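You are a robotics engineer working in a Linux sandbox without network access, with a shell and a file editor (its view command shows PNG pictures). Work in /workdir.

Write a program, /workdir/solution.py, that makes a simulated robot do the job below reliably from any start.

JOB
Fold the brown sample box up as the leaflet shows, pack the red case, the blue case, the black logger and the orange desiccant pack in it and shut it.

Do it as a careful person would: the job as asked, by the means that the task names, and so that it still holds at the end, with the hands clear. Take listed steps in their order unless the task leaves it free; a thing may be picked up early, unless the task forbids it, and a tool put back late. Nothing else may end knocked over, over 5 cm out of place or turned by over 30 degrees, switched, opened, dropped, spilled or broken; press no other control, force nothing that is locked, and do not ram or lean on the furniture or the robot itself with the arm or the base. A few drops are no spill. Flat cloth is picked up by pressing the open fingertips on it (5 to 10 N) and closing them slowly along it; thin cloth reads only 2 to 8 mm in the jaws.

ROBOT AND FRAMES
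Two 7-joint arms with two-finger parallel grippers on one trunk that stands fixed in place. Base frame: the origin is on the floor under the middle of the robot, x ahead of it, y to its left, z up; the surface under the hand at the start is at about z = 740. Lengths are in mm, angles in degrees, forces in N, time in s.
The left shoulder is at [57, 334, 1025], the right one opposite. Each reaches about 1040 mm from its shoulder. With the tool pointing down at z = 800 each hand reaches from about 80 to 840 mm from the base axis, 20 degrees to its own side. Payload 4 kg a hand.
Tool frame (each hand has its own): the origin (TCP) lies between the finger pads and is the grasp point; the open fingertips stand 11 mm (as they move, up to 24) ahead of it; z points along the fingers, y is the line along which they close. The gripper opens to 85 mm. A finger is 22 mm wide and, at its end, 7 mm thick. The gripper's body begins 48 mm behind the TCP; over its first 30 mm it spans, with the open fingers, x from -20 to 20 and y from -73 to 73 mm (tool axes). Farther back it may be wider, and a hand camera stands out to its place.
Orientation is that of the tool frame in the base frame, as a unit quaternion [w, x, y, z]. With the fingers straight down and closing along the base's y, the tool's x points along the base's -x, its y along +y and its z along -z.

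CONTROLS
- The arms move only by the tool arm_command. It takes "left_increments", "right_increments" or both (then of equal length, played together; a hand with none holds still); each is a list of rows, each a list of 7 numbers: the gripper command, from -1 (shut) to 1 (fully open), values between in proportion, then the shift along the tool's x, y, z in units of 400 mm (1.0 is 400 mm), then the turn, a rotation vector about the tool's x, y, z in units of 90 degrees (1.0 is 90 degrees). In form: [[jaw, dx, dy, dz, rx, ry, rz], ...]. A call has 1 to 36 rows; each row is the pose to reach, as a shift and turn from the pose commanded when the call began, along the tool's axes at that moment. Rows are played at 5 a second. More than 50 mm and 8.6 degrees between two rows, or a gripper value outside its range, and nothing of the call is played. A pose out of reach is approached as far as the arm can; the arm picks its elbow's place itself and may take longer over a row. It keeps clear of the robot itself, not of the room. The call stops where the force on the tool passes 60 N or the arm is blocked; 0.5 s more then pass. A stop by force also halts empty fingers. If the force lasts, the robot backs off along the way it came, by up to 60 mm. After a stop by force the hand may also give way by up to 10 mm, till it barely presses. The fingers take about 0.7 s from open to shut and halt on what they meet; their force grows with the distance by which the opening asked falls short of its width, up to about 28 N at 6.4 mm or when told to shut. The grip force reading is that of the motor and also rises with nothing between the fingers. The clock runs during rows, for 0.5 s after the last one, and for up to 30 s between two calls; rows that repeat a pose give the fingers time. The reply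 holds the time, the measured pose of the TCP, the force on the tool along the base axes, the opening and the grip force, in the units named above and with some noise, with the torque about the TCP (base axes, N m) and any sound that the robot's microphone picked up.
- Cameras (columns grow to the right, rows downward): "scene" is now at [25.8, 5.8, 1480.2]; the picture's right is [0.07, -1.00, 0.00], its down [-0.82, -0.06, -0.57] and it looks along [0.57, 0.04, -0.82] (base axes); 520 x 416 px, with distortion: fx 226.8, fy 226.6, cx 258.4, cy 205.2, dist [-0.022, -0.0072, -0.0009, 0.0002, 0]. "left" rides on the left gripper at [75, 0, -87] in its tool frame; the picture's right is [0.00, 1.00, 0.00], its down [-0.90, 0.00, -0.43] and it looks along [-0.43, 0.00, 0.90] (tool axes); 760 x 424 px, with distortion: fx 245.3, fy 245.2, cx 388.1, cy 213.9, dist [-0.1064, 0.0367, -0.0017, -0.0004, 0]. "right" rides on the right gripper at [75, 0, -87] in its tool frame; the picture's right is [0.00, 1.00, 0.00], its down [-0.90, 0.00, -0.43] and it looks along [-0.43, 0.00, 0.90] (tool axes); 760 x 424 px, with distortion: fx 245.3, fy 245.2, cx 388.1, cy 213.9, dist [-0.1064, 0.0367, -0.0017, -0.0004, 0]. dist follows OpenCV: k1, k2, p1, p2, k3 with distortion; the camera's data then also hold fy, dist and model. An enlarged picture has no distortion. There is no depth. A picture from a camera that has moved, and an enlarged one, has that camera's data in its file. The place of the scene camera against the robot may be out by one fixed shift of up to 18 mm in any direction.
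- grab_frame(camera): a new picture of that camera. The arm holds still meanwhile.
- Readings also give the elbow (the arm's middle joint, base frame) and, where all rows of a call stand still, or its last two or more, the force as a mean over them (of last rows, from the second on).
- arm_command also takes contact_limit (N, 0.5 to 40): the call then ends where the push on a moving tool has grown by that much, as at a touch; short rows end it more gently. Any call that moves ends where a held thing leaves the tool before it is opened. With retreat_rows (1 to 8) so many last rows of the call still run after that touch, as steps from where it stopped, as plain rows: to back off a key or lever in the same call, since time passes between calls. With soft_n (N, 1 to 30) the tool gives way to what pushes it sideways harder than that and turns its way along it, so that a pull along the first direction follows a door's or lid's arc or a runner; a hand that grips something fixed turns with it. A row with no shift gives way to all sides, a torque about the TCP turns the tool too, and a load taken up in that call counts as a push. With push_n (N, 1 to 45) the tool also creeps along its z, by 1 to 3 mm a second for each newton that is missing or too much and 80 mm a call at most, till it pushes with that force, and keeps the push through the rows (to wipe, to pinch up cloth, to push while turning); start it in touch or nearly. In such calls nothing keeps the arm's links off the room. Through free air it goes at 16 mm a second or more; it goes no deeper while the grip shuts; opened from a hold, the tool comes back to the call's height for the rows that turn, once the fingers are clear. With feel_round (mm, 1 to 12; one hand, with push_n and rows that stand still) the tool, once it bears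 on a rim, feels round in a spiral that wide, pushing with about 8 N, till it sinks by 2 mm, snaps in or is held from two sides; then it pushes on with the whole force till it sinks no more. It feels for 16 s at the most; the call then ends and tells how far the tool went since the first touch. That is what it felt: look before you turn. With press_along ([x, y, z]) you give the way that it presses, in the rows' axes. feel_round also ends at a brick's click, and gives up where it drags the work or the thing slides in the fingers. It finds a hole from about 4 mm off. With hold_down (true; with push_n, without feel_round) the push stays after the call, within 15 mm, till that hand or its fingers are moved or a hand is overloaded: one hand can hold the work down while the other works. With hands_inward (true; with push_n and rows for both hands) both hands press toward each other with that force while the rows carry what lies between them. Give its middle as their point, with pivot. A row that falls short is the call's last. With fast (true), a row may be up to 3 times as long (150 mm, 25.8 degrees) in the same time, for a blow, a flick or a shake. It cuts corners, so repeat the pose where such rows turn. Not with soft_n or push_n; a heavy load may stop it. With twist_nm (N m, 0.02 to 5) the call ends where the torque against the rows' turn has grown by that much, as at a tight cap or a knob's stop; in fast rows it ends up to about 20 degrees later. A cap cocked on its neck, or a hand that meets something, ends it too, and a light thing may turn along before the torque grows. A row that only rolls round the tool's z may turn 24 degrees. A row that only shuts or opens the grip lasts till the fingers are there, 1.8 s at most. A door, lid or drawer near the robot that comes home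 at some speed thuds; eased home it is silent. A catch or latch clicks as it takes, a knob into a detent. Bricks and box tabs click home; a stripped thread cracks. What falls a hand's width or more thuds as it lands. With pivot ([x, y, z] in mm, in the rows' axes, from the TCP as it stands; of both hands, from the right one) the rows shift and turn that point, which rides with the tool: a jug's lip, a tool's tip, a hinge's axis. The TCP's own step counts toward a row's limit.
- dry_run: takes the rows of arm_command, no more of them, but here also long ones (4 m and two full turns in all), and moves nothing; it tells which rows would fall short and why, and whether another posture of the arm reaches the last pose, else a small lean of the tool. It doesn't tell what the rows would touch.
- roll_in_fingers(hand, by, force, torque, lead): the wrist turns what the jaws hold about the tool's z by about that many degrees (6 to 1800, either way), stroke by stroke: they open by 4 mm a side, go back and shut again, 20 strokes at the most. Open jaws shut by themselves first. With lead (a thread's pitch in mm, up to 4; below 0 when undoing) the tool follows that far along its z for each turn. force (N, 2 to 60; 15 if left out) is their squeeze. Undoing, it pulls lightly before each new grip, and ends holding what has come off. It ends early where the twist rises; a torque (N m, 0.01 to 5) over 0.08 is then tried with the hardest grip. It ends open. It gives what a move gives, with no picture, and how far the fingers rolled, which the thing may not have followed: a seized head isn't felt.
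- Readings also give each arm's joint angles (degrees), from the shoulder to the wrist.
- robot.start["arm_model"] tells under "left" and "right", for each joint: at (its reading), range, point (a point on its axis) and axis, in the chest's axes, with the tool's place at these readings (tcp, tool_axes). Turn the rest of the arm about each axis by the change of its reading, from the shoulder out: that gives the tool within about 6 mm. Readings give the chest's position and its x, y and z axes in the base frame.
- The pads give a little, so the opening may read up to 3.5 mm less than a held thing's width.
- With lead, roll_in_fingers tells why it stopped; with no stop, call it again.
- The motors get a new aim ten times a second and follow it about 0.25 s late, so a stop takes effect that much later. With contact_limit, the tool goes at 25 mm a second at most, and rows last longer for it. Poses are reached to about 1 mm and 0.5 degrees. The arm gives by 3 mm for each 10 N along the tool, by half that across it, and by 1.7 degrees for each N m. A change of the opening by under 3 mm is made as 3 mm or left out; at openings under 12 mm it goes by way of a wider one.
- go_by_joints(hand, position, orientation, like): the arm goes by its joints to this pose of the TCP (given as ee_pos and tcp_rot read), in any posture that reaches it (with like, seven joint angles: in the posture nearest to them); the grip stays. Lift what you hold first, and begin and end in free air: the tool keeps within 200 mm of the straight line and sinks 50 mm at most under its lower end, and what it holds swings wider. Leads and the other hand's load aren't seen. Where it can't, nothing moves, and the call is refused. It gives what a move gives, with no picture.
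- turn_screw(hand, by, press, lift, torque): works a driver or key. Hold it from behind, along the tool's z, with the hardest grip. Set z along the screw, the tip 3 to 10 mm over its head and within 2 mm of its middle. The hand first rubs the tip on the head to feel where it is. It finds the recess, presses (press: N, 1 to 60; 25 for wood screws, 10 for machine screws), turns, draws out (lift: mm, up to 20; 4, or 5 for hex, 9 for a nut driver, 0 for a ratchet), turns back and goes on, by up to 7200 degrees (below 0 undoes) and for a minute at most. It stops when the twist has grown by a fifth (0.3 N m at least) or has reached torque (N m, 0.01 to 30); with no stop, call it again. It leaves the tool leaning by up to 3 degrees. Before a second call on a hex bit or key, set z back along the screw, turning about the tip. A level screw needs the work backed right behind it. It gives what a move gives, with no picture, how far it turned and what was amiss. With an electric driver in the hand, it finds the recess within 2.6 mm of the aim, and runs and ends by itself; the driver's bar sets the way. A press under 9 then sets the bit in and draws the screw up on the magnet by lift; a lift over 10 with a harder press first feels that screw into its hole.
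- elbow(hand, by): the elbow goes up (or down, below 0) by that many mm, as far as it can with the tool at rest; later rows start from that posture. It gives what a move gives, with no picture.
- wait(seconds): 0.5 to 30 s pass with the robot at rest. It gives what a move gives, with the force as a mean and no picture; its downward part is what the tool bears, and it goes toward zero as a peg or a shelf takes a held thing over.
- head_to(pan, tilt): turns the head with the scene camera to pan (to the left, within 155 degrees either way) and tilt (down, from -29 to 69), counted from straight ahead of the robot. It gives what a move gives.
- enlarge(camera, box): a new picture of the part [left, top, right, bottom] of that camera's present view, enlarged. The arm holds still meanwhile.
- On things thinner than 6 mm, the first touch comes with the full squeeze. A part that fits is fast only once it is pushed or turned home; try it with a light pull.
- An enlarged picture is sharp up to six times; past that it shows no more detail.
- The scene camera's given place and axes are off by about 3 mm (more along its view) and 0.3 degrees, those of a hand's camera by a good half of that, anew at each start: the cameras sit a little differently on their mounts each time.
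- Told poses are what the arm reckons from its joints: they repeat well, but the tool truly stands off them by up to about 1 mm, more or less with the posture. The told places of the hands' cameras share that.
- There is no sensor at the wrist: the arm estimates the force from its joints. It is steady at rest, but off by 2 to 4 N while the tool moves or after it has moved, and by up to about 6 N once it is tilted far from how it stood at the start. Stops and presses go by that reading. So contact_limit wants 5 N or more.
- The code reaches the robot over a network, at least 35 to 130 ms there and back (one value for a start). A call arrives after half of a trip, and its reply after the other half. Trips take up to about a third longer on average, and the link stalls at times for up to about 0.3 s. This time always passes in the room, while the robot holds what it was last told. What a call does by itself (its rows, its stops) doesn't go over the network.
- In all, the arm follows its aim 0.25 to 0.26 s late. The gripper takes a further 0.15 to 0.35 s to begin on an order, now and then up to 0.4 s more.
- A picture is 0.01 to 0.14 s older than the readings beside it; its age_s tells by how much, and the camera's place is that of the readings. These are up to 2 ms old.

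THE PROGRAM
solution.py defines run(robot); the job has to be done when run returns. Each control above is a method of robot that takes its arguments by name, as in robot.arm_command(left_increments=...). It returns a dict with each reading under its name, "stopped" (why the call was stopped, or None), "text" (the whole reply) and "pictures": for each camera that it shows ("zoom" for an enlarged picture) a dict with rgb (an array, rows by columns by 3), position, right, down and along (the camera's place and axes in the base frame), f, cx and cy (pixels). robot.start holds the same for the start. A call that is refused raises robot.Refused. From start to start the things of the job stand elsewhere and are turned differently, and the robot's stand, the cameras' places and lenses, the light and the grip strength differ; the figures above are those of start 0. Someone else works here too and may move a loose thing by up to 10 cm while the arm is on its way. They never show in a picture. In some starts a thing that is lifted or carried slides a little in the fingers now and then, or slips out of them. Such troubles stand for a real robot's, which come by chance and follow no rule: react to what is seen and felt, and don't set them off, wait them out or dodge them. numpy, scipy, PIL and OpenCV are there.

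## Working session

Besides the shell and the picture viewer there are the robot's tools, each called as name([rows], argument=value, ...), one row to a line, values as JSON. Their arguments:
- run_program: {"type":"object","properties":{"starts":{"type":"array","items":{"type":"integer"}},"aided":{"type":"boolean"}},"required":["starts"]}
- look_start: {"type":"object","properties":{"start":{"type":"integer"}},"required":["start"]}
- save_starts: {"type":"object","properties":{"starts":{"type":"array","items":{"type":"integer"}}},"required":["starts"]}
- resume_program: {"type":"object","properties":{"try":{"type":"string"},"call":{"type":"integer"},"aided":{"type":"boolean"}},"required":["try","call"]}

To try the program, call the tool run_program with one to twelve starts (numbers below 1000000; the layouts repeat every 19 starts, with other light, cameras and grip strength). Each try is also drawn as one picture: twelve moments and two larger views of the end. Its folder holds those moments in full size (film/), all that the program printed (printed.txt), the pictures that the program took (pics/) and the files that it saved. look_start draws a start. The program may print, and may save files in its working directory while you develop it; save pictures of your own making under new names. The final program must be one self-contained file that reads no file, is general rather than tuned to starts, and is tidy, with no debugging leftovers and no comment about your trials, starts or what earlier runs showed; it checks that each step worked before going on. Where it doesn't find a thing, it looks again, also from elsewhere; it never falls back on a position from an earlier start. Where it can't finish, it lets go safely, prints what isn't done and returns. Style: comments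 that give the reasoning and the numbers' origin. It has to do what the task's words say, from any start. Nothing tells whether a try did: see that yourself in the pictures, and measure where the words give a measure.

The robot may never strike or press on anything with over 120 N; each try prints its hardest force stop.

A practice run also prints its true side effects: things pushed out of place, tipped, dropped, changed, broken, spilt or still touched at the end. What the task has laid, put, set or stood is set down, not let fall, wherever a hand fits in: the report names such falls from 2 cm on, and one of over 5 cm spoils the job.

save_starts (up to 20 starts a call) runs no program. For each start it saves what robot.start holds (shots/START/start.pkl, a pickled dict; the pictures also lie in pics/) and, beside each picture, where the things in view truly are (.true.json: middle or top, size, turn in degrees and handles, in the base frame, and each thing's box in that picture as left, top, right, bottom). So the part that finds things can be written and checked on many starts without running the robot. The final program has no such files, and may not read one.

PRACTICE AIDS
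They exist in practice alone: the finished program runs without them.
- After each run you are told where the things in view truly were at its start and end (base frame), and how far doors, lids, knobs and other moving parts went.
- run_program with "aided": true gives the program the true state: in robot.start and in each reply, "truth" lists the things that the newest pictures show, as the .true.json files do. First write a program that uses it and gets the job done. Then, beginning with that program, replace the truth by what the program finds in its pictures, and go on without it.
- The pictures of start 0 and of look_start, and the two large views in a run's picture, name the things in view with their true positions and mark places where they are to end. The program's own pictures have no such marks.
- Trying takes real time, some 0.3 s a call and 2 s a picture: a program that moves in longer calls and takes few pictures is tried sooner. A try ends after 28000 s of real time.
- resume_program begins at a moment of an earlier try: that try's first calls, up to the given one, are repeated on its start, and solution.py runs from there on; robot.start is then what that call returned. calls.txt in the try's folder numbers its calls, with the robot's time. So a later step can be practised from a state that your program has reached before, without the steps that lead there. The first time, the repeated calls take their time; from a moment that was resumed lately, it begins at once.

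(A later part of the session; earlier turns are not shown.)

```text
truly, parts that move: brown sample box left side turns from 90 (shut) to 0 (open) degrees: 0 at the start, 0 to 146.7 on the way, 89.5 at the end; brown sample box front wall turns from 90 (shut) to 0 (open) degrees: -0 at the start, -0.2 to 90.6 on the way, 89.4 at the end; brown sample box back wall turns from 90 (shut) to 0 (open) degrees: -0 at the start, -1.7 to 90.5 on the way, 87.4 at the end; brown sample box left front ear turns from 90 (shut) to 0 (open) degrees: -0 at the start, -27.9 to 145.2 on the way, 89.6 at the end; brown sample box wall top turns from 90 (shut) to 0 (open) degrees: -0 at the start, -2.2 to 95.1 on the way, 92.5 at the end; brown sample box left back ear turns from 90 (shut) to 0 (open) degrees: 0 at the start, -27.9 to 146.6 on the way, 89.4 at the end; brown sample box right side turns from 90 (shut) to 0 (open) degrees: 0 at the start, 0 to 154.3 on the way, 89.6 at the end; brown sample box inner wall turns from 90 (shut) to 0 (open) degrees: 0 at the start, 0 to 125.1 on the way, 86.7 at the end
The box is folded, packed and shut.

start 966: the program ran to its end; ended at 930 s after 533 calls; force stops 0; side effects: none; picture: runs/071_start966/film.png
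truly, at the start (base frame, mm): brown sample box middle [501.0, -171.0, 741.0], turned 179.0 degrees; red case middle [456.0, 88.0, 755.0], turned -88.0 degrees; brown sample box inside top [501.0, -173.0, 743.0], turned 179.0 degrees; blue case middle [528.0, 87.0, 755.0], turned -95.0 degrees; black logger middle [600.0, 86.0, 754.0], turned -89.0 degrees; orange desiccant pack middle [672.0, 85.0, 755.0], turned -93.0 degrees; brown sample box back wall middle [499.0, -277.0, 741.0], turned to -0.0 degrees (shut 90.0, open 0.0); brown sample box lid middle [497.0, -377.0, 741.0], turned to 0.0 degrees (shut 90.0, open 0.0); brown sample box left back ear middle [614.0, -279.0, 741.0], turned to 0.0 degrees (shut 90.0, open 0.0); brown sample box left lid wing middle [602.0, -383.0, 741.0], turned to 0.0 degrees (shut 90.0, open 0.0); brown sample box right lid wing middle [391.0, -378.0, 741.0], turned to 0.0 degrees (shut 90.0, open 0.0); brown sample box left side middle [617.0, -174.0, 741.0], turned to 0.0 degrees (shut 90.0, open 0.0); brown sample box lid flap middle [495.0, -473.0, 741.0], turned to 0.0 degrees (shut 90.0, open 0.0); brown sample box right back ear middle [383.0, -274.0, 741.0], turned to 0.0 degrees (shut 90.0, open 0.0); leaflet middle [778.0, -212.0, 873.0], turned -91.0 degrees; brown sample box right side middle [385.0, -169.0, 741.0], turned to 0.0 degrees (shut 90.0, open 0.0)
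truly, at the end (base frame, mm): brown sample box middle [408.0, -142.0, 741.0], turned 180.0 degrees; brown sample box wall top middle [408.0, -63.0, 789.0], turned to 92.6 degrees (shut 90.0, open 0.0); brown sample box back wall middle [408.0, -225.0, 766.0], turned to 87.4 degrees (shut 90.0, open 0.0); brown sample box front wall middle [408.0, -60.0, 766.0], turned to 89.4 degrees (shut 90.0, open 0.0); brown sample box inner wall middle [408.0, -67.0, 766.0], turned to 86.6 degrees (shut 90.0, open 0.0); brown sample box lid flap middle [408.0, -72.0, 769.0], turned to 86.7 degrees (shut 90.0, open 0.0); brown sample box right front ear middle [346.0, -64.0, 766.0], turned to 89.6 degrees (shut 90.0, open 0.0); goods board middle [564.0, 86.0, 743.0], turned -91.0 degrees; brown sample box lid middle [408.0, -149.0, 789.0], turned to 92.9 degrees (shut 90.0, open 0.0); brown sample box left lid wing middle [494.0, -146.0, 771.0], turned to 93.4 degrees (shut 90.0, open 0.0); brown sample box right lid wing middle [323.0, -146.0, 771.0], turned to 93.8 degrees (shut 90.0, open 0.0); brown sample box left side middle [500.0, -142.0, 766.0], turned to 89.5 degrees (shut 90.0, open 0.0); brown sample box right side middle [317.0, -142.0, 766.0], turned to 89.5 degrees (shut 90.0, open 0.0); manifold y valve middle [632.0, 379.0, 785.0], turned 90.0 degrees; leaflet middle [778.0, -212.0, 873.0], turned -91.0 degrees; manifold y valve middle [632.0, 451.0, 785.0], turned 90.0 degrees
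truly, parts that move: brown sample box back wall turns from 90 (shut) to 0 (open) degrees: -0 at the start, -1.5 to 90.5 on the way, 87.4 at the end; brown sample box lid turns from 90 (shut) to 0 (open) degrees: 0 at the start, -0.3 to 92.9 on the way, 92.9 at the end; brown sample box left back ear turns from 90 (shut) to 0 (open) degrees: 0 at the start, -27.9 to 146.7 on the way, 89.4 at the end; brown sample box left lid wing turns from 90 (shut) to 0 (open) degrees: 0 at the start, 0 to 158.1 on the way, 93.4 at the end; brown sample box right lid wing turns from 90 (shut) to 0 (open) degrees: 0 at the start, 0 to 158.9 on the way, 93.8 at the end; brown sample box left side turns from 90 (shut) to 0 (open) degrees: 0 at the start, 0 to 146.7 on the way, 89.5 at the end; brown sample box lid flap turns from 90 (shut) to 0 (open) degrees: 0 at the start, -2.1 to 102.6 on the way, 86.7 at the end; brown sample box right back ear turns from 90 (shut) to 0 (open) degrees: 0 at the start, -51.7 to 142.9 on the way, 89.4 at the end
packing the blue case: the blue case slipped out of the fingers
The box is folded, packed and shut.

start 956: the program ran to its end; ended at 968 s after 560 calls; force stops 0; side effects: none; picture: runs/071_start956/film.png
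truly, at the start (base frame, mm): brown sample box middle [362.0, -241.0, 741.0], turned -164.0 degrees; red case middle [687.0, 35.0, 755.0], turned 85.0 degrees; brown sample box inside top [363.0, -243.0, 743.0], turned -164.0 degrees; blue case middle [616.0, 44.0, 755.0], turned 78.0 degrees; black logger middle [544.0, 54.0, 754.0], turned 84.0 degrees; orange desiccant pack middle [473.0, 63.0, 755.0], turned 80.0 degrees; goods board middle [580.0, 49.0, 743.0], turned 82.0 degrees; leaflet middle [655.0, -294.0, 873.0], turned -89.0 degrees; manifold y valve middle [532.0, 329.0, 785.0], turned 90.0 degrees; manifold y valve middle [632.0, 329.0, 785.0], turned 90.0 degrees; brown sample box left side middle [473.0, -208.0, 741.0], turned to 0.0 degrees (shut 90.0, open 0.0); brown sample box left back ear middle [503.0, -309.0, 741.0], turned to 0.0 degrees (shut 90.0, open 0.0); brown sample box back wall middle [392.0, -342.0, 741.0], turned to -0.0 degrees (shut 90.0, open 0.0); manifold y valve middle [532.0, 401.0, 785.0], turned 90.0 degrees; brown sample box left front ear middle [443.0, -105.0, 741.0], turned to -0.0 degrees (shut 90.0, open 0.0); brown sample box left lid wing middle [522.0, -412.0, 741.0], turned to 0.0 degrees (shut 90.0, open 0.0)
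truly, at the end (base frame, mm): brown sample box middle [370.0, -165.0, 741.0], turned 180.0 degrees; brown sample box wall top middle [370.0, -87.0, 789.0], turned to 92.4 degrees (shut 90.0, open 0.0); brown sample box back wall middle [369.0, -248.0, 766.0], turned to 87.4 degrees (shut 90.0, open 0.0); brown sample box front wall middle [370.0, -83.0, 766.0], turned to 89.4 degrees (shut 90.0, open 0.0); brown sample box right back ear middle [305.0, -243.0, 766.0], turned to 89.4 degrees (shut 90.0, open 0.0); brown sample box inner wall middle [370.0, -90.0, 766.0], turned to 86.7 degrees (shut 90.0, open 0.0); brown sample box lid flap middle [370.0, -95.0, 768.0], turned to 86.4 degrees (shut 90.0, open 0.0); brown sample box right front ear middle [307.0, -86.0, 766.0], turned to 89.6 degrees (shut 90.0, open 0.0); brown sample box lid middle [370.0, -172.0, 789.0], turned to 93.2 degrees (shut 90.0, open 0.0); goods board middle [580.0, 49.0, 743.0], turned 82.0 degrees; brown sample box left lid wing middle [455.0, -170.0, 770.0], turned to 94.6 degrees (shut 90.0, open 0.0); brown sample box right lid wing middle [284.0, -169.0, 770.0], turned to 95.6 degrees (shut 90.0, open 0.0); brown sample box left side middle [461.0, -165.0, 766.0], turned to 89.6 degrees (shut 90.0, open 0.0); brown sample box right side middle [278.0, -165.0, 766.0], turned to 89.5 degrees (shut 90.0, open 0.0); leaflet middle [655.0, -294.0, 873.0], turned -89.0 degrees; manifold y valve middle [532.0, 329.0, 785.0], turned 90.0 degrees
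truly, parts that move: brown sample box left side turns from 90 (shut) to 0 (open) degrees: 0 at the start, 0 to 153.4 on the way, 89.6 at the end; brown sample box left back ear turns from 90 (shut) to 0 (open) degrees: 0 at the start, -53.9 to 145.4 on the way, 89.4 at the end; brown sample box back wall turns from 90 (shut) to 0 (open) degrees: -0 at the start, -1.2 to 90.5 on the way, 87.4 at the end; brown sample box left front ear turns from 90 (shut) to 0 (open) degrees: -0 at the start, -53.9 to 146.6 on the way, 89.6 at the end; brown sample box left lid wing turns from 90 (shut) to 0 (open) degrees: 0 at the start, 0 to 160 on the way, 94.6 at the end; brown sample box right lid wing turns from 90 (shut) to 0 (open) degrees: 0 at the start, 0 to 161.8 on the way, 95.6 at the end; brown sample box lid turns from 90 (shut) to 0 (open) degrees: 0 at the start, -0.3 to 93.2 on the way, 93.2 at the end; brown sample box lid flap turns from 90 (shut) to 0 (open) degrees: 0 at the start, -2.6 to 102.2 on the way, 86.4 at the end
packing the black logger: the black logger slipped out of the fingers
packing the blue case: the blue case slipped out of the fingers
The box is folded, packed and shut.

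start 965: the program ran to its end; ended at 819 s after 465 calls; force stops 0; side effects: none; picture: runs/071_start965/film.png
truly, at the start (base frame, mm): brown sample box middle [358.0, -205.0, 741.0], turned 172.0 degrees; red case middle [588.0, 73.0, 755.0], turned 97.0 degrees; brown sample box inside top [358.0, -206.0, 743.0], turned 172.0 degrees; blue case middle [516.0, 68.0, 755.0], turned 90.0 degrees; black logger middle [445.0, 64.0, 754.0], turned 96.0 degrees; orange desiccant pack middle [373.0, 59.0, 755.0], turned 92.0 degrees; leaflet middle [656.0, -283.0, 873.0], turned -104.0 degrees; brown sample box left side middle [473.0, -220.0, 741.0], turned to 0.0 degrees (shut 90.0, open 0.0); brown sample box left back ear middle [458.0, -325.0, 741.0], turned to 0.0 degrees (shut 90.0, open 0.0); manifold y valve middle [532.0, 329.0, 785.0], turned 90.0 degrees; brown sample box left front ear middle [487.0, -114.0, 741.0], turned to -0.0 degrees (shut 90.0, open 0.0); brown sample box back wall middle [344.0, -309.0, 741.0], turned to -0.0 degrees (shut 90.0, open 0.0); goods board middle [480.0, 66.0, 743.0], turned 94.0 degrees; brown sample box front wall middle [373.0, -100.0, 741.0], turned to -0.0 degrees (shut 90.0, open 0.0); brown sample box left lid wing middle [434.0, -426.0, 741.0], turned to 0.0 degrees (shut 90.0, open 0.0); manifold y valve middle [532.0, 401.0, 785.0], turned 90.0 degrees
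truly, at the end (base frame, mm): brown sample box middle [331.0, -168.0, 741.0], turned -180.0 degrees; red case middle [588.0, 73.0, 755.0], turned 97.0 degrees; brown sample box inside top [331.0, -170.0, 743.0], turned -180.0 degrees; blue case middle [516.0, 68.0, 755.0], turned 90.0 degrees; black logger middle [445.0, 64.0, 754.0], turned 96.0 degrees; orange desiccant pack middle [373.0, 59.0, 755.0], turned 92.0 degrees; brown sample box lid flap middle [332.0, -422.0, 865.0], turned to 57.1 degrees (shut 90.0, open 0.0); brown sample box lid middle [331.0, -357.0, 805.0], turned to 4.1 degrees (shut 90.0, open 0.0); brown sample box left lid wing middle [417.0, -350.0, 822.0], turned to 95.2 degrees (shut 90.0, open 0.0); brown sample box right lid wing middle [226.0, -360.0, 807.0], turned to 0.9 degrees (shut 90.0, open 0.0); brown sample box wall top middle [330.0, -90.0, 789.0], turned to 92.4 degrees (shut 90.0, open 0.0); brown sample box back wall middle [331.0, -271.0, 753.0], turned to 28.0 degrees (shut 90.0, open 0.0); brown sample box front wall middle [330.0, -86.0, 766.0], turned to 89.4 degrees (shut 90.0, open 0.0); brown sample box inner wall middle [330.0, -93.0, 766.0], turned to 86.7 degrees (shut 90.0, open 0.0); brown sample box right back ear middle [266.0, -250.0, 766.0], turned to 83.8 degrees (shut 90.0, open 0.0); brown sample box right front ear middle [268.0, -90.0, 766.0], turned to 89.6 degrees (shut 90.0, open 0.0)
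truly, parts that move: brown sample box left side turns from 90 (shut) to 0 (open) degrees: 0 at the start, 0 to 152.3 on the way, 89.5 at the end; brown sample box left back ear turns from 90 (shut) to 0 (open) degrees: 0 at the start, -50.1 to 144.3 on the way, 84.5 at the end; brown sample box left front ear turns from 90 (shut) to 0 (open) degrees: -0 at the start, -50.2 to 146.1 on the way, 89.6 at the end; brown sample box back wall turns from 90 (shut) to 0 (open) degrees: -0 at the start, -1.2 to 75.7 on the way, 28 at the end; brown sample box front wall turns from 90 (shut) to 0 (open) degrees: -0 at the start, -0.2 to 90.6 on the way, 89.4 at the end; brown sample box left lid wing turns from 90 (shut) to 0 (open) degrees: 0 at the start, 0 to 160.3 on the way, 95.2 at the end; brown sample box lid flap turns from 90 (shut) to 0 (open) degrees: 0 at the start, -3.6 to 99.5 on the way, 57.1 at the end; brown sample box lid turns from 90 (shut) to 0 (open) degrees: 0 at the start, -0.3 to 18.6 on the way, 4.1 at the end
folding the near wing: the left hand was stopped: stopped in row 2 (left hand): the arm was blocked; the commanded pose is now the measured one
Could not fold the lid's near wing: folding the near wing did not work.
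folding the near wing: the left hand was stopped: stopped in row 2 (left hand): the arm was blocked; the commanded pose is now the measured one
Could not fold the lid's near wing: folding the near wing did not work.
Not done: fold the lid's near wing; let the lid up; pack the goods; shut the lid.

start 967: the program ran to its end; ended at 989 s after 535 calls; force stops 0; side effects: none; picture: runs/071_start967/film.png
truly, at the start (base frame, mm): brown sample box middle [381.0, -165.0, 741.0], turned -169.0 degrees; red case middle [271.0, 186.0, 755.0], turned -80.0 degrees; brown sample box inside top [381.0, -166.0, 743.0], turned -169.0 degrees; blue case middle [342.0, 195.0, 755.0], turned -87.0 degrees; black logger middle [414.0, 203.0, 754.0], turned -81.0 degrees; orange desiccant pack middle [485.0, 212.0, 755.0], turned -85.0 degrees; leaflet middle [669.0, -165.0, 873.0], turned -86.0 degrees; manifold y valve middle [532.0, 429.0, 785.0], turned 90.0 degrees; brown sample box left side middle [494.0, -143.0, 741.0], turned to 0.0 degrees (shut 90.0, open 0.0); brown sample box left front ear middle [474.0, -37.0, 741.0], turned to -0.0 degrees (shut 90.0, open 0.0); manifold y valve middle [532.0, 501.0, 785.0], turned 90.0 degrees; manifold y valve middle [632.0, 429.0, 785.0], turned 90.0 degrees; brown sample box left back ear middle [514.0, -246.0, 741.0], turned to 0.0 degrees (shut 90.0, open 0.0); brown sample box front wall middle [361.0, -61.0, 741.0], turned to -0.0 degrees (shut 90.0, open 0.0); manifold y valve middle [632.0, 501.0, 785.0], turned 90.0 degrees; brown sample box wall top middle [356.0, -34.0, 741.0], turned to -0.0 degrees (shut 90.0, open 0.0)
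truly, at the end (base frame, mm): brown sample box middle [391.0, -155.0, 741.0], turned -180.0 degrees; goods board middle [378.0, 199.0, 743.0], turned -83.0 degrees; brown sample box wall top middle [390.0, -76.0, 789.0], turned to 92.5 degrees (shut 90.0, open 0.0); brown sample box back wall middle [391.0, -237.0, 766.0], turned to 87.5 degrees (shut 90.0, open 0.0); brown sample box front wall middle [390.0, -73.0, 766.0], turned to 89.4 degrees (shut 90.0, open 0.0); brown sample box right back ear middle [326.0, -234.0, 766.0], turned to 89.4 degrees (shut 90.0, open 0.0); brown sample box inner wall middle [390.0, -80.0, 766.0], turned to 86.7 degrees (shut 90.0, open 0.0); brown sample box lid flap middle [390.0, -85.0, 767.0], turned to 86.0 degrees (shut 90.0, open 0.0); brown sample box right front ear middle [328.0, -77.0, 766.0], turned to 89.6 degrees (shut 90.0, open 0.0); brown sample box lid middle [391.0, -162.0, 788.0], turned to 93.6 degrees (shut 90.0, open 0.0); brown sample box left lid wing middle [476.0, -159.0, 770.0], turned to 94.1 degrees (shut 90.0, open 0.0); brown sample box right lid wing middle [305.0, -160.0, 770.0], turned to 94.9 degrees (shut 90.0, open 0.0); brown sample box left side middle [482.0, -154.0, 766.0], turned to 89.5 degrees (shut 90.0, open 0.0); brown sample box right side middle [299.0, -155.0, 766.0], turned to 89.5 degrees (shut 90.0, open 0.0); leaflet middle [669.0, -165.0, 873.0], turned -86.0 degrees; manifold y valve middle [532.0, 429.0, 785.0], turned 90.0 degrees
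truly, parts that move: brown sample box left side turns from 90 (shut) to 0 (open) degrees: 0 at the start, 0 to 146.7 on the way, 89.5 at the end; brown sample box left front ear turns from 90 (shut) to 0 (open) degrees: -0 at the start, -27.9 to 147.4 on the way, 89.6 at the end; brown sample box left back ear turns from 90 (shut) to 0 (open) degrees: 0 at the start, -27.9 to 145.8 on the way, 89.4 at the end; brown sample box front wall turns from 90 (shut) to 0 (open) degrees: -0 at the start, -0.2 to 90.7 on the way, 89.4 at the end; brown sample box wall top turns from 90 (shut) to 0 (open) degrees: -0 at the start, -2 to 95 on the way, 92.5 at the end; brown sample box inner wall turns from 90 (shut) to 0 (open) degrees: 0 at the start, 0 to 125.3 on the way, 86.7 at the end; brown sample box lid flap turns from 90 (shut) to 0 (open) degrees: 0 at the start, -2.6 to 99.7 on the way, 86 at the end; brown sample box right lid wing turns from 90 (shut) to 0 (open) degrees: 0 at the start, 0 to 160.7 on the way, 94.9 at the end
The box is folded, packed and shut.

start 950: the program ran to its end; ended at 940 s after 507 calls; force stops 0; side effects: none; picture: runs/071_start950/film.png
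truly, at the start (base frame, mm): brown sample box middle [483.0, -78.0, 741.0], turned 161.0 degrees; red case middle [706.0, 182.0, 755.0], turned 55.0 degrees; brown sample box inside top [482.0, -80.0, 743.0], turned 161.0 degrees; blue case middle [649.0, 226.0, 755.0], turned 48.0 degrees; black logger middle [592.0, 270.0, 754.0], turned 54.0 degrees; orange desiccant pack middle [536.0, 314.0, 755.0], turned 50.0 degrees; brown sample box left side middle [592.0, -116.0, 741.0], turned to 0.0 degrees (shut 90.0, open 0.0); leaflet middle [735.0, -175.0, 873.0], turned -96.0 degrees; brown sample box left back ear middle [557.0, -215.0, 741.0], turned to 0.0 degrees (shut 90.0, open 0.0); brown sample box back wall middle [448.0, -178.0, 741.0], turned to -0.0 degrees (shut 90.0, open 0.0); brown sample box front wall middle [518.0, 22.0, 741.0], turned to -0.0 degrees (shut 90.0, open 0.0); brown sample box left front ear middle [627.0, -14.0, 741.0], turned to -0.0 degrees (shut 90.0, open 0.0); brown sample box wall top middle [527.0, 48.0, 741.0], turned to -0.0 degrees (shut 90.0, open 0.0); brown sample box right side middle [374.0, -40.0, 741.0], turned to 0.0 degrees (shut 90.0, open 0.0); brown sample box left lid wing middle [514.0, -310.0, 741.0], turned to 0.0 degrees (shut 90.0, open 0.0); brown sample box lid middle [415.0, -273.0, 741.0], turned to 0.0 degrees (shut 90.0, open 0.0)
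truly, at the end (base frame, mm): brown sample box middle [428.0, -134.0, 741.0], turned 179.0 degrees; brown sample box wall top middle [430.0, -56.0, 789.0], turned to 92.5 degrees (shut 90.0, open 0.0); brown sample box back wall middle [427.0, -217.0, 766.0], turned to 87.3 degrees (shut 90.0, open 0.0); brown sample box front wall middle [430.0, -52.0, 766.0], turned to 89.4 degrees (shut 90.0, open 0.0); brown sample box lid flap middle [430.0, -64.0, 774.0], turned to 88.0 degrees (shut 90.0, open 0.0); brown sample box inner wall middle [430.0, -60.0, 766.0], turned to 86.7 degrees (shut 90.0, open 0.0); brown sample box right back ear middle [362.0, -211.0, 766.0], turned to 89.4 degrees (shut 90.0, open 0.0); brown sample box right front ear middle [368.0, -54.0, 766.0], turned to 89.6 degrees (shut 90.0, open 0.0); brown sample box lid middle [428.0, -142.0, 791.0], turned to 91.3 degrees (shut 90.0, open 0.0); brown sample box left lid wing middle [514.0, -140.0, 773.0], turned to 94.1 degrees (shut 90.0, open 0.0); brown sample box right lid wing middle [343.0, -136.0, 773.0], turned to 94.0 degrees (shut 90.0, open 0.0); goods board middle [621.0, 248.0, 743.0], turned 52.0 degrees; brown sample box left side middle [520.0, -136.0, 766.0], turned to 89.5 degrees (shut 90.0, open 0.0); brown sample box right side middle [337.0, -132.0, 766.0], turned to 89.6 degrees (shut 90.0, open 0.0); leaflet middle [735.0, -175.0, 873.0], turned -96.0 degrees; manifold y valve middle [632.0, 479.0, 785.0], turned 90.0 degrees
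truly, parts that move: brown sample box left side turns from 90 (shut) to 0 (open) degrees: 0 at the start, 0 to 147 on the way, 89.5 at the end; brown sample box left back ear turns from 90 (shut) to 0 (open) degrees: 0 at the start, -28.9 to 145.9 on the way, 89.4 at the end; brown sample box back wall turns from 90 (shut) to 0 (open) degrees: -0 at the start, -1.6 to 90.5 on the way, 87.3 at the end; brown sample box front wall turns from 90 (shut) to 0 (open) degrees: -0 at the start, -0.2 to 90.6 on the way, 89.4 at the end; brown sample box left front ear turns from 90 (shut) to 0 (open) degrees: -0 at the start, -28.9 to 145.5 on the way, 89.6 at the end; brown sample box wall top turns from 90 (shut) to 0 (open) degrees: -0 at the start, -3.2 to 95 on the way, 92.5 at the end; brown sample box right side turns from 90 (shut) to 0 (open) degrees: 0 at the start, 0 to 153.7 on the way, 89.6 at the end; brown sample box left lid wing turns from 90 (shut) to 0 (open) degrees: 0 at the start, 0 to 159.3 on the way, 94.1 at the end
The box is folded, packed and shut.

start 951: the program ran to its end; ended at 930 s after 525 calls; force stops 0; side effects: none; picture: runs/071_start951/film.png
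truly, at the start (base frame, mm): brown sample box middle [504.0, -158.0, 741.0], turned -179.0 degrees; red case middle [476.0, 166.0, 755.0], turned -88.0 degrees; brown sample box inside top [504.0, -159.0, 743.0], turned -179.0 degrees; blue case middle [548.0, 165.0, 755.0], turned -95.0 degrees; black logger middle [620.0, 164.0, 754.0], turned -89.0 degrees; orange desiccant pack middle [692.0, 163.0, 755.0], turned -93.0 degrees; brown sample box right side middle [388.0, -161.0, 741.0], turned to 0.0 degrees (shut 90.0, open 0.0); manifold y valve middle [632.0, 429.0, 785.0], turned 90.0 degrees; goods board middle [584.0, 165.0, 743.0], turned -91.0 degrees; brown sample box right front ear middle [385.0, -53.0, 741.0], turned to -0.0 degrees (shut 90.0, open 0.0); brown sample box right back ear middle [391.0, -266.0, 741.0], turned to 0.0 degrees (shut 90.0, open 0.0); brown sample box front wall middle [501.0, -52.0, 741.0], turned to -0.0 degrees (shut 90.0, open 0.0); brown sample box back wall middle [506.0, -263.0, 741.0], turned to -0.0 degrees (shut 90.0, open 0.0); brown sample box wall top middle [500.0, -25.0, 741.0], turned to -0.0 degrees (shut 90.0, open 0.0); brown sample box inner wall middle [500.0, 2.0, 741.0], turned to -0.0 degrees (shut 90.0, open 0.0); brown sample box left side middle [619.0, -155.0, 741.0], turned to 0.0 degrees (shut 90.0, open 0.0)
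truly, at the end (base frame, mm): brown sample box middle [425.0, -139.0, 741.0], turned 180.0 degrees; brown sample box wall top middle [425.0, -61.0, 789.0], turned to 92.4 degrees (shut 90.0, open 0.0); brown sample box back wall middle [424.0, -222.0, 766.0], turned to 87.4 degrees (shut 90.0, open 0.0); brown sample box front wall middle [425.0, -57.0, 766.0], turned to 89.4 degrees (shut 90.0, open 0.0); brown sample box right back ear middle [360.0, -217.0, 766.0], turned to 89.4 degrees (shut 90.0, open 0.0); brown sample box lid flap middle [425.0, -69.0, 770.0], turned to 87.0 degrees (shut 90.0, open 0.0); brown sample box inner wall middle [425.0, -64.0, 766.0], turned to 86.7 degrees (shut 90.0, open 0.0); brown sample box right front ear middle [363.0, -60.0, 766.0], turned to 89.6 degrees (shut 90.0, open 0.0); goods board middle [584.0, 165.0, 743.0], turned -91.0 degrees; brown sample box lid middle [425.0, -146.0, 790.0], turned to 92.5 degrees (shut 90.0, open 0.0); brown sample box left lid wing middle [510.0, -143.0, 771.0], turned to 95.8 degrees (shut 90.0, open 0.0); brown sample box right lid wing middle [339.0, -143.0, 771.0], turned to 94.5 degrees (shut 90.0, open 0.0); brown sample box left side middle [516.0, -140.0, 766.0], turned to 89.5 degrees (shut 90.0, open 0.0); brown sample box right side middle [333.0, -139.0, 766.0], turned to 89.5 degrees (shut 90.0, open 0.0); leaflet middle [776.0, -190.0, 873.0], turned -101.0 degrees; manifold y valve middle [632.0, 429.0, 785.0], turned 90.0 degrees
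truly, parts that move: brown sample box right side turns from 90 (shut) to 0 (open) degrees: 0 at the start, 0 to 155 on the way, 89.5 at the end; brown sample box right front ear turns from 90 (shut) to 0 (open) degrees: -0 at the start, -59.6 to 146 on the way, 89.6 at the end; brown sample box right back ear turns from 90 (shut) to 0 (open) degrees: 0 at the start, -59.6 to 143.3 on the way, 89.4 at the end; brown sample box front wall turns from 90 (shut) to 0 (open) degrees: -0 at the start, -0.2 to 90.6 on the way, 89.4 at the end; brown sample box back wall turns from 90 (shut) to 0 (open) degrees: -0 at the start, -1.7 to 90.5 on the way, 87.4 at the end; brown sample box wall top turns from 90 (shut) to 0 (open) degrees: -0 at the start, -3.2 to 95 on the way, 92.4 at the end; brown sample box inner wall turns from 90 (shut) to 0 (open) degrees: -0 at the start, -0 to 127.1 on the way, 86.7 at the end; brown sample box left side turns from 90 (shut) to 0 (open) degrees: 0 at the start, 0 to 146.6 on the way, 89.5 at the end
packing the black logger: the fingers landed on something by the black logger
The box is folded, packed and shut.

start 952: the program ran to its end; ended at 978 s after 538 calls; force stops 0; side effects: none; picture: runs/071_start952/film.png
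truly, at the start (base frame, mm): brown sample box middle [461.0, -154.0, 741.0], turned 148.0 degrees; red case middle [422.0, 135.0, 755.0], turned -79.0 degrees; brown sample box inside top [460.0, -156.0, 743.0], turned 148.0 degrees; blue case middle [494.0, 145.0, 755.0], turned -86.0 degrees; black logger middle [565.0, 155.0, 754.0], turned -80.0 degrees; orange desiccant pack middle [636.0, 165.0, 755.0], turned -84.0 degrees; manifold y valve middle [582.0, 429.0, 785.0], turned 90.0 degrees; goods board middle [529.0, 150.0, 743.0], turned -82.0 degrees; brown sample box left side middle [559.0, -216.0, 741.0], turned to 0.0 degrees (shut 90.0, open 0.0); brown sample box left back ear middle [503.0, -305.0, 741.0], turned to 0.0 degrees (shut 90.0, open 0.0); brown sample box back wall middle [405.0, -244.0, 741.0], turned to -0.0 degrees (shut 90.0, open 0.0); manifold y valve middle [682.0, 429.0, 785.0], turned 90.0 degrees; manifold y valve middle [582.0, 501.0, 785.0], turned 90.0 degrees; brown sample box left front ear middle [616.0, -125.0, 741.0], turned to -0.0 degrees (shut 90.0, open 0.0); brown sample box front wall middle [517.0, -65.0, 741.0], turned to -0.0 degrees (shut 90.0, open 0.0); brown sample box left lid wing middle [439.0, -388.0, 741.0], turned to 0.0 degrees (shut 90.0, open 0.0)
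truly, at the end (base frame, mm): brown sample box middle [437.0, -129.0, 741.0], turned 179.0 degrees; goods board middle [529.0, 150.0, 743.0], turned -82.0 degrees; brown sample box wall top middle [438.0, -51.0, 789.0], turned to 92.5 degrees (shut 90.0, open 0.0); brown sample box back wall middle [436.0, -212.0, 766.0], turned to 87.4 degrees (shut 90.0, open 0.0); brown sample box front wall middle [439.0, -47.0, 766.0], turned to 89.4 degrees (shut 90.0, open 0.0); brown sample box inner wall middle [438.0, -54.0, 766.0], turned to 86.6 degrees (shut 90.0, open 0.0); brown sample box lid flap middle [438.0, -59.0, 769.0], turned to 86.8 degrees (shut 90.0, open 0.0); brown sample box right back ear middle [372.0, -207.0, 766.0], turned to 89.4 degrees (shut 90.0, open 0.0); brown sample box right front ear middle [376.0, -50.0, 766.0], turned to 89.6 degrees (shut 90.0, open 0.0); brown sample box lid middle [437.0, -136.0, 789.0], turned to 92.8 degrees (shut 90.0, open 0.0); brown sample box left lid wing middle [523.0, -134.0, 771.0], turned to 93.5 degrees (shut 90.0, open 0.0); brown sample box right lid wing middle [352.0, -132.0, 771.0], turned to 95.4 degrees (shut 90.0, open 0.0); brown sample box left side middle [529.0, -130.0, 766.0], turned to 89.5 degrees (shut 90.0, open 0.0); brown sample box right side middle [346.0, -128.0, 766.0], turned to 89.5 degrees (shut 90.0, open 0.0); manifold y valve middle [582.0, 429.0, 785.0], turned 90.0 degrees; leaflet middle [785.0, -160.0, 873.0], turned -94.0 degrees
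truly, parts that move: brown sample box left side turns from 90 (shut) to 0 (open) degrees: 0 at the start, 0 to 146.5 on the way, 89.5 at the end; brown sample box left back ear turns from 90 (shut) to 0 (open) degrees: 0 at the start, -27.9 to 145.4 on the way, 89.4 at the end; brown sample box back wall turns from 90 (shut) to 0 (open) degrees: -0 at the start, -1.8 to 90.5 on the way, 87.4 at the end; brown sample box left front ear turns from 90 (shut) to 0 (open) degrees: -0 at the start, -27.9 to 145.9 on the way, 89.6 at the end; brown sample box front wall turns from 90 (shut) to 0 (open) degrees: -0 at the start, -0.2 to 90.6 on the way, 89.4 at the end; brown sample box left lid wing turns from 90 (shut) to 0 (open) degrees: 0 at the start, 0 to 158.1 on the way, 93.5 at the end; brown sample box lid turns from 90 (shut) to 0 (open) degrees: -0 at the start, -0.2 to 92.8 on the way, 92.8 at the end; brown sample box wall top turns from 90 (shut) to 0 (open) degrees: -0 at the start, -3.2 to 95 on the way, 92.5 at the end
packing the red case: the red case slipped out of the fingers
The box is folded, packed and shut.

start 953: the program ran to its end; ended at 912 s after 506 calls; force stops 0; side effects: none; picture: runs/071_start953/film.png
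truly, at the start (base frame, mm): brown sample box middle [432.0, -142.0, 741.0], turned -156.0 degrees; red case middle [633.0, 176.0, 755.0], turned 100.0 degrees; brown sample box inside top [433.0, -144.0, 743.0], turned -156.0 degrees; blue case middle [562.0, 167.0, 755.0], turned 93.0 degrees; black logger middle [490.0, 157.0, 754.0], turned 99.0 degrees; orange desiccant pack middle [419.0, 148.0, 755.0], turned 95.0 degrees; goods board middle [526.0, 162.0, 743.0], turned 97.0 degrees; manifold y valve middle [582.0, 429.0, 785.0], turned 90.0 degrees; brown sample box front wall middle [389.0, -46.0, 741.0], turned to -0.0 degrees (shut 90.0, open 0.0); brown sample box left side middle [538.0, -94.0, 741.0], turned to 0.0 degrees (shut 90.0, open 0.0); brown sample box back wall middle [476.0, -238.0, 741.0], turned to -0.0 degrees (shut 90.0, open 0.0); brown sample box wall top middle [377.0, -21.0, 741.0], turned to -0.0 degrees (shut 90.0, open 0.0); brown sample box right side middle [327.0, -190.0, 741.0], turned to 0.0 degrees (shut 90.0, open 0.0); manifold y valve middle [682.0, 429.0, 785.0], turned 90.0 degrees; brown sample box left front ear middle [493.0, 3.0, 741.0], turned to -0.0 degrees (shut 90.0, open 0.0); manifold y valve middle [582.0, 501.0, 785.0], turned 90.0 degrees
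truly, at the end (base frame, mm): brown sample box middle [425.0, -136.0, 741.0], turned 179.0 degrees; brown sample box wall top middle [426.0, -57.0, 789.0], turned to 92.6 degrees (shut 90.0, open 0.0); goods board middle [526.0, 162.0, 743.0], turned 97.0 degrees; brown sample box back wall middle [424.0, -219.0, 766.0], turned to 87.4 degrees (shut 90.0, open 0.0); brown sample box front wall middle [426.0, -54.0, 766.0], turned to 89.4 degrees (shut 90.0, open 0.0); brown sample box inner wall middle [426.0, -61.0, 766.0], turned to 86.5 degrees (shut 90.0, open 0.0); brown sample box lid flap middle [426.0, -66.0, 769.0], turned to 86.8 degrees (shut 90.0, open 0.0); brown sample box right front ear middle [364.0, -57.0, 766.0], turned to 89.6 degrees (shut 90.0, open 0.0); brown sample box lid middle [425.0, -143.0, 789.0], turned to 92.8 degrees (shut 90.0, open 0.0); brown sample box left lid wing middle [511.0, -141.0, 771.0], turned to 94.3 degrees (shut 90.0, open 0.0); brown sample box right lid wing middle [339.0, -139.0, 771.0], turned to 93.3 degrees (shut 90.0, open 0.0); brown sample box left side middle [517.0, -137.0, 766.0], turned to 89.5 degrees (shut 90.0, open 0.0); brown sample box right side middle [333.0, -135.0, 766.0], turned to 89.6 degrees (shut 90.0, open 0.0); leaflet middle [741.0, -207.0, 873.0], turned -86.0 degrees; manifold y valve middle [582.0, 429.0, 785.0], turned 90.0 degrees; manifold y valve middle [682.0, 429.0, 785.0], turned 90.0 degrees
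truly, parts that move: brown sample box front wall turns from 90 (shut) to 0 (open) degrees: -0 at the start, -0.2 to 90.6 on the way, 89.4 at the end; brown sample box left side turns from 90 (shut) to 0 (open) degrees: 0 at the start, 0 to 146.6 on the way, 89.5 at the end; brown sample box back wall turns from 90 (shut) to 0 (open) degrees: -0 at the start, -1.8 to 90.5 on the way, 87.4 at the end; brown sample box wall top turns from 90 (shut) to 0 (open) degrees: -0 at the start, -3.2 to 95 on the way, 92.6 at the end; brown sample box right side turns from 90 (shut) to 0 (open) degrees: 0 at the start, 0 to 154.8 on the way, 89.6 at the end; brown sample box left front ear turns from 90 (shut) to 0 (open) degrees: -0 at the start, -27.9 to 147.8 on the way, 89.6 at the end; brown sample box left back ear turns from 90 (shut) to 0 (open) degrees: 0 at the start, -27.9 to 145.1 on the way, 89.4 at the end; brown sample box inner wall turns from 90 (shut) to 0 (open) degrees: 0 at the start, 0 to 125.4 on the way, 86.5 at the end
packing the red case: the red case slipped out of the fingers
The box is folded, packed and shut.

start 954: the program ran to its end; ended at 976 s after 540 calls; force stops 1, the hardest at 60 N; side effects: none; picture: runs/071_start954/film.png
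truly, at the start (base frame, mm): brown sample box middle [470.0, -161.0, 741.0], turned -156.0 degrees; red case middle [733.0, 135.0, 755.0], turned 82.0 degrees; brown sample box inside top [470.0, -162.0, 743.0], turned -156.0 degrees; blue case middle [662.0, 148.0, 755.0], turned 75.0 degrees; black logger middle [592.0, 162.0, 754.0], turned 81.0 degrees; orange desiccant pack middle [521.0, 175.0, 755.0], turned 77.0 degrees; brown sample box left side middle [575.0, -114.0, 741.0], turned to 0.0 degrees (shut 90.0, open 0.0); brown sample box back wall middle [513.0, -257.0, 741.0], turned to -0.0 degrees (shut 90.0, open 0.0); brown sample box left back ear middle [618.0, -210.0, 741.0], turned to 0.0 degrees (shut 90.0, open 0.0); brown sample box front wall middle [427.0, -64.0, 741.0], turned to -0.0 degrees (shut 90.0, open 0.0); brown sample box left front ear middle [532.0, -15.0, 741.0], turned to -0.0 degrees (shut 90.0, open 0.0); brown sample box wall top middle [416.0, -39.0, 741.0], turned to -0.0 degrees (shut 90.0, open 0.0); brown sample box right side middle [364.0, -207.0, 741.0], turned to 0.0 degrees (shut 90.0, open 0.0); brown sample box inner wall middle [405.0, -14.0, 741.0], turned to 0.0 degrees (shut 90.0, open 0.0); brown sample box right back ear middle [407.0, -304.0, 741.0], turned to 0.0 degrees (shut 90.0, open 0.0); brown sample box right front ear middle [321.0, -109.0, 741.0], turned to -0.0 degrees (shut 90.0, open 0.0)
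truly, at the end (base frame, mm): brown sample box middle [422.0, -135.0, 741.0], turned -180.0 degrees; brown sample box wall top middle [421.0, -57.0, 789.0], turned to 92.4 degrees (shut 90.0, open 0.0); brown sample box back wall middle [422.0, -218.0, 766.0], turned to 87.4 degrees (shut 90.0, open 0.0); brown sample box front wall middle [421.0, -53.0, 766.0], turned to 89.4 degrees (shut 90.0, open 0.0); brown sample box lid flap middle [421.0, -65.0, 770.0], turned to 87.2 degrees (shut 90.0, open 0.0); brown sample box inner wall middle [421.0, -61.0, 766.0], turned to 86.8 degrees (shut 90.0, open 0.0); brown sample box right back ear middle [357.0, -214.0, 766.0], turned to 89.4 degrees (shut 90.0, open 0.0); brown sample box right front ear middle [359.0, -57.0, 766.0], turned to 89.6 degrees (shut 90.0, open 0.0); brown sample box lid middle [422.0, -142.0, 790.0], turned to 92.4 degrees (shut 90.0, open 0.0); goods board middle [627.0, 155.0, 743.0], turned 79.0 degrees; brown sample box left lid wing middle [507.0, -139.0, 771.0], turned to 95.0 degrees (shut 90.0, open 0.0); brown sample box right lid wing middle [337.0, -140.0, 771.0], turned to 97.1 degrees (shut 90.0, open 0.0); brown sample box left side middle [513.0, -135.0, 766.0], turned to 89.5 degrees (shut 90.0, open 0.0); brown sample box right side middle [330.0, -136.0, 766.0], turned to 89.6 degrees (shut 90.0, open 0.0); manifold y valve middle [632.0, 429.0, 785.0], turned 90.0 degrees
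truly, parts that move: brown sample box left side turns from 90 (shut) to 0 (open) degrees: 0 at the start, 0 to 146.6 on the way, 89.5 at the end; brown sample box back wall turns from 90 (shut) to 0 (open) degrees: -0 at the start, -1.9 to 90.5 on the way, 87.4 at the end; brown sample box left back ear turns from 90 (shut) to 0 (open) degrees: 0 at the start, -27.9 to 145.4 on the way, 89.4 at the end; brown sample box front wall turns from 90 (shut) to 0 (open) degrees: -0 at the start, -0.2 to 90.6 on the way, 89.4 at the end; brown sample box left front ear turns from 90 (shut) to 0 (open) degrees: -0 at the start, -27.9 to 146.1 on the way, 89.6 at the end; brown sample box wall top turns from 90 (shut) to 0 (open) degrees: -0 at the start, -3.3 to 95 on the way, 92.4 at the end; brown sample box right side turns from 90 (shut) to 0 (open) degrees: 0 at the start, 0 to 156 on the way, 89.6 at the end; brown sample box inner wall turns from 90 (shut) to 0 (open) degrees: 0 at the start, 0 to 125.9 on the way, 86.8 at the end
folding the near side: the left hand was stopped: stopped in row 8 (right hand): the force on the tool passed its limit at 60 N (the readings are from after the stop); the commanded pose is now the measured one
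The box is folded, packed and shut.
```

View /workdir/runs/071_start965/film.png

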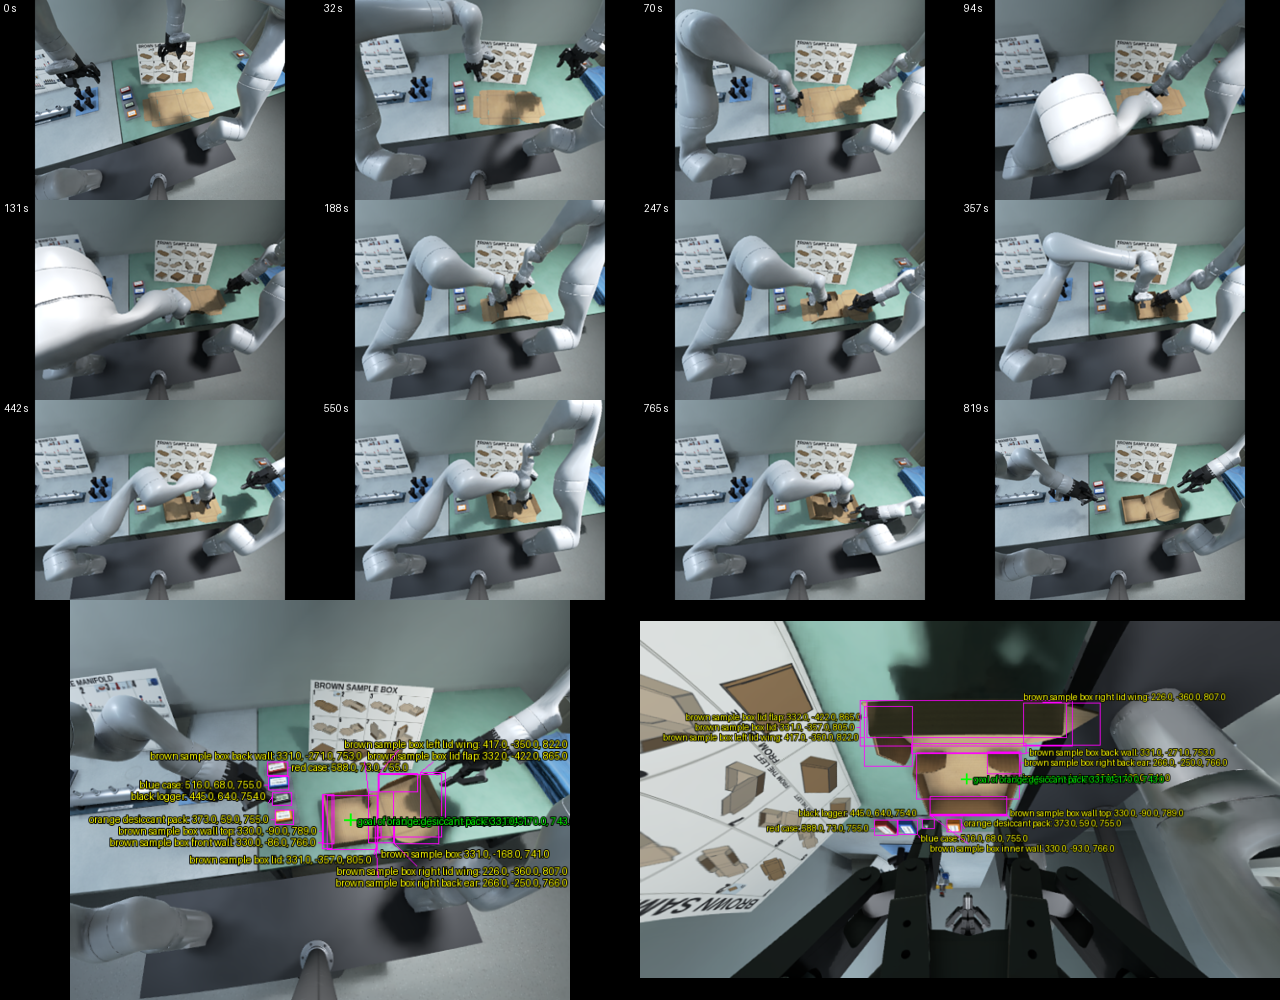

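```bash
cd /workdir && ls runs/071_start965 runs/071_start965/pics | head -20; wc runs/071_start965/calls.txt; sed -n 325,465p runs/071_start965/calls.txt | cut -c1-150; cat mk.py
```

```text
runs/071_start965:
calls.txt
film
film.png
pics
printed.txt
solution.py

runs/071_start965/pics:
000_left.json
000_left.png
000_right.json
000_right.png
000_scene.json
000_scene.png
006_scene.json
006_scene.png
007_zoom.json
007_zoom.png
014_left.json
  465  1860 10590 runs/071_start965/calls.txt
325 601.5 s arm_command
326 607.0 s wait
327 609.0 s arm_command
328 610.0 s arm_command
329 611.4 s arm_command
330 613.0 s arm_command
331 614.4 s arm_command
332 616.9 s arm_command
333 619.1 s arm_command
334 622.1 s arm_command
335 623.4 s arm_command
336 625.7 s arm_command
337 626.4 s arm_command
338 626.5 s enlarge
339 626.6 s grab_frame
340 626.6 s grab_frame
341 629.4 s arm_command
342 630.1 s arm_command
343 630.9 s arm_command
344 634.3 s arm_command
345 635.0 s arm_command
346 635.8 s arm_command
347 639.8 s arm_command
348 640.5 s arm_command
349 641.9 s arm_command
350 642.9 s arm_command
351 642.9 s enlarge
352 643.0 s grab_frame
353 643.1 s grab_frame
354 644.9 s arm_command
355 645.9 s arm_command
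356 646.9 s arm_command
357 649.6 s arm_command
358 651.0 s arm_command
359 653.3 s arm_command
360 657.9 s arm_command
361 663.4 s wait
362 665.4 s arm_command
363 666.3 s arm_command
364 667.3 s arm_command
365 668.3 s arm_command
366 669.2 s arm_command
367 669.3 s enlarge
368 669.4 s grab_frame
369 669.5 s grab_frame
370 671.1 s arm_command
371 671.9 s arm_command
372 672.8 s arm_command
373 675.2 s arm_command
374 676.6 s arm_command
375 678.9 s arm_command
376 683.5 s arm_command
377 689.0 s wait
378 691.0 s arm_command
379 692.0 s arm_command
380 692.9 s arm_command
381 693.9 s arm_command
382 694.9 s arm_command
383 694.9 s enlarge
384 695.0 s grab_frame
385 695.1 s grab_frame
386 697.8 s arm_command
387 699.1 s arm_command
388 700.9 s arm_command
389 701.6 s arm_command
390 703.8 s arm_command
391 704.6 s arm_command
392 707.6 s arm_command
393 708.7 s arm_command
394 711.0 s arm_command
395 711.8 s arm_command
396 711.9 s enlarge
397 712.0 s grab_frame
398 712.1 s grab_frame
399 714.4 s arm_command
400 715.2 s arm_command
401 718.7 s arm_command
402 722.7 s arm_command
403 723.6 s arm_command
404 725.0 s arm_command
405 725.9 s arm_command
406 726.0 s enlarge
407 726.1 s grab_frame
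408 726.2 s grab_frame
409 728.1 s arm_command
410 729.1 s arm_command
411 730.1 s arm_command
412 732.8 s arm_command
413 734.1 s arm_command
414 735.9 s arm_command
415 740.5 s arm_command
416 746.1 s wait
417 748.0 s arm_command
418 749.0 s arm_command
419 749.9 s arm_command
420 750.9 s arm_command
421 751.9 s arm_command
422 751.9 s enlarge
423 752.0 s grab_frame
424 752.1 s grab_frame
425 753.7 s arm_command
426 754.7 s arm_command
427 757.1 s arm_command
428 758.4 s arm_command
429 760.2 s arm_command
430 764.8 s arm_command
431 770.3 s wait
432 772.3 s arm_command
433 773.2 s arm_command
434 774.2 s arm_command
435 775.2 s arm_command
436 776.1 s arm_command
437 776.2 s enlarge
438 776.3 s grab_frame
439 776.4 s grab_frame
440 778.1 s arm_command
441 778.9 s arm_command
442 779.9 s arm_command
443 782.4 s arm_command
444 783.2 s arm_command
445 784.5 s arm_command
446 786.3 s arm_command
447 790.9 s arm_command
448 796.4 s wait
449 798.5 s arm_command
450 799.5 s arm_command
451 800.5 s arm_command
452 801.9 s arm_command
453 803.5 s arm_command
454 804.9 s arm_command
455 806.8 s arm_command
456 809.0 s arm_command
457 809.8 s arm_command
458 812.8 s arm_command
459 814.1 s arm_command
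460 816.4 s arm_command
461 816.5 s enlarge
462 816.5 s grab_frame
463 816.6 s grab_frame
464 818.1 s arm_command
465 818.9 s arm_command
# usage: mk.py [stop] [run-dir first]   builds the development solution.py
import sys,glob,pickle,zlib,base64
src=''.join(open(f).read() for f in sorted(glob.glob('src/[a-h]_*.py')))
src=src.replace('    return np.median(np.abs(r)) < 1 and','    box.quality = len(r), np.median(np.abs(r)), spread\n    return np.median(np.abs(r)) < 1 and')
a=sys.argv[1:];stop=int(a[0]) if a else 99;state='';first=0;call=0
if len(a)>1:
    d=glob.glob(f'runs/{a[1]}*')[0];first=int(a[2]);s=pickle.load(open(d+'/states.pkl','rb'))[first];call=int(a[3]) if len(a)>3 else s['call']
    state=base64.b64encode(zlib.compress(pickle.dumps(s))).decode();print('resume',d[5:],'call',call)
open('solution.py','w').write(src+f'STOP={stop};FIRST={first};RESUME_CALL={call};STATE={state!r};OVER={a[4] if len(a)>4 else {}}\n'+open('src/dev.py').read())
compile(open('solution.py').read(),'s','exec')
```

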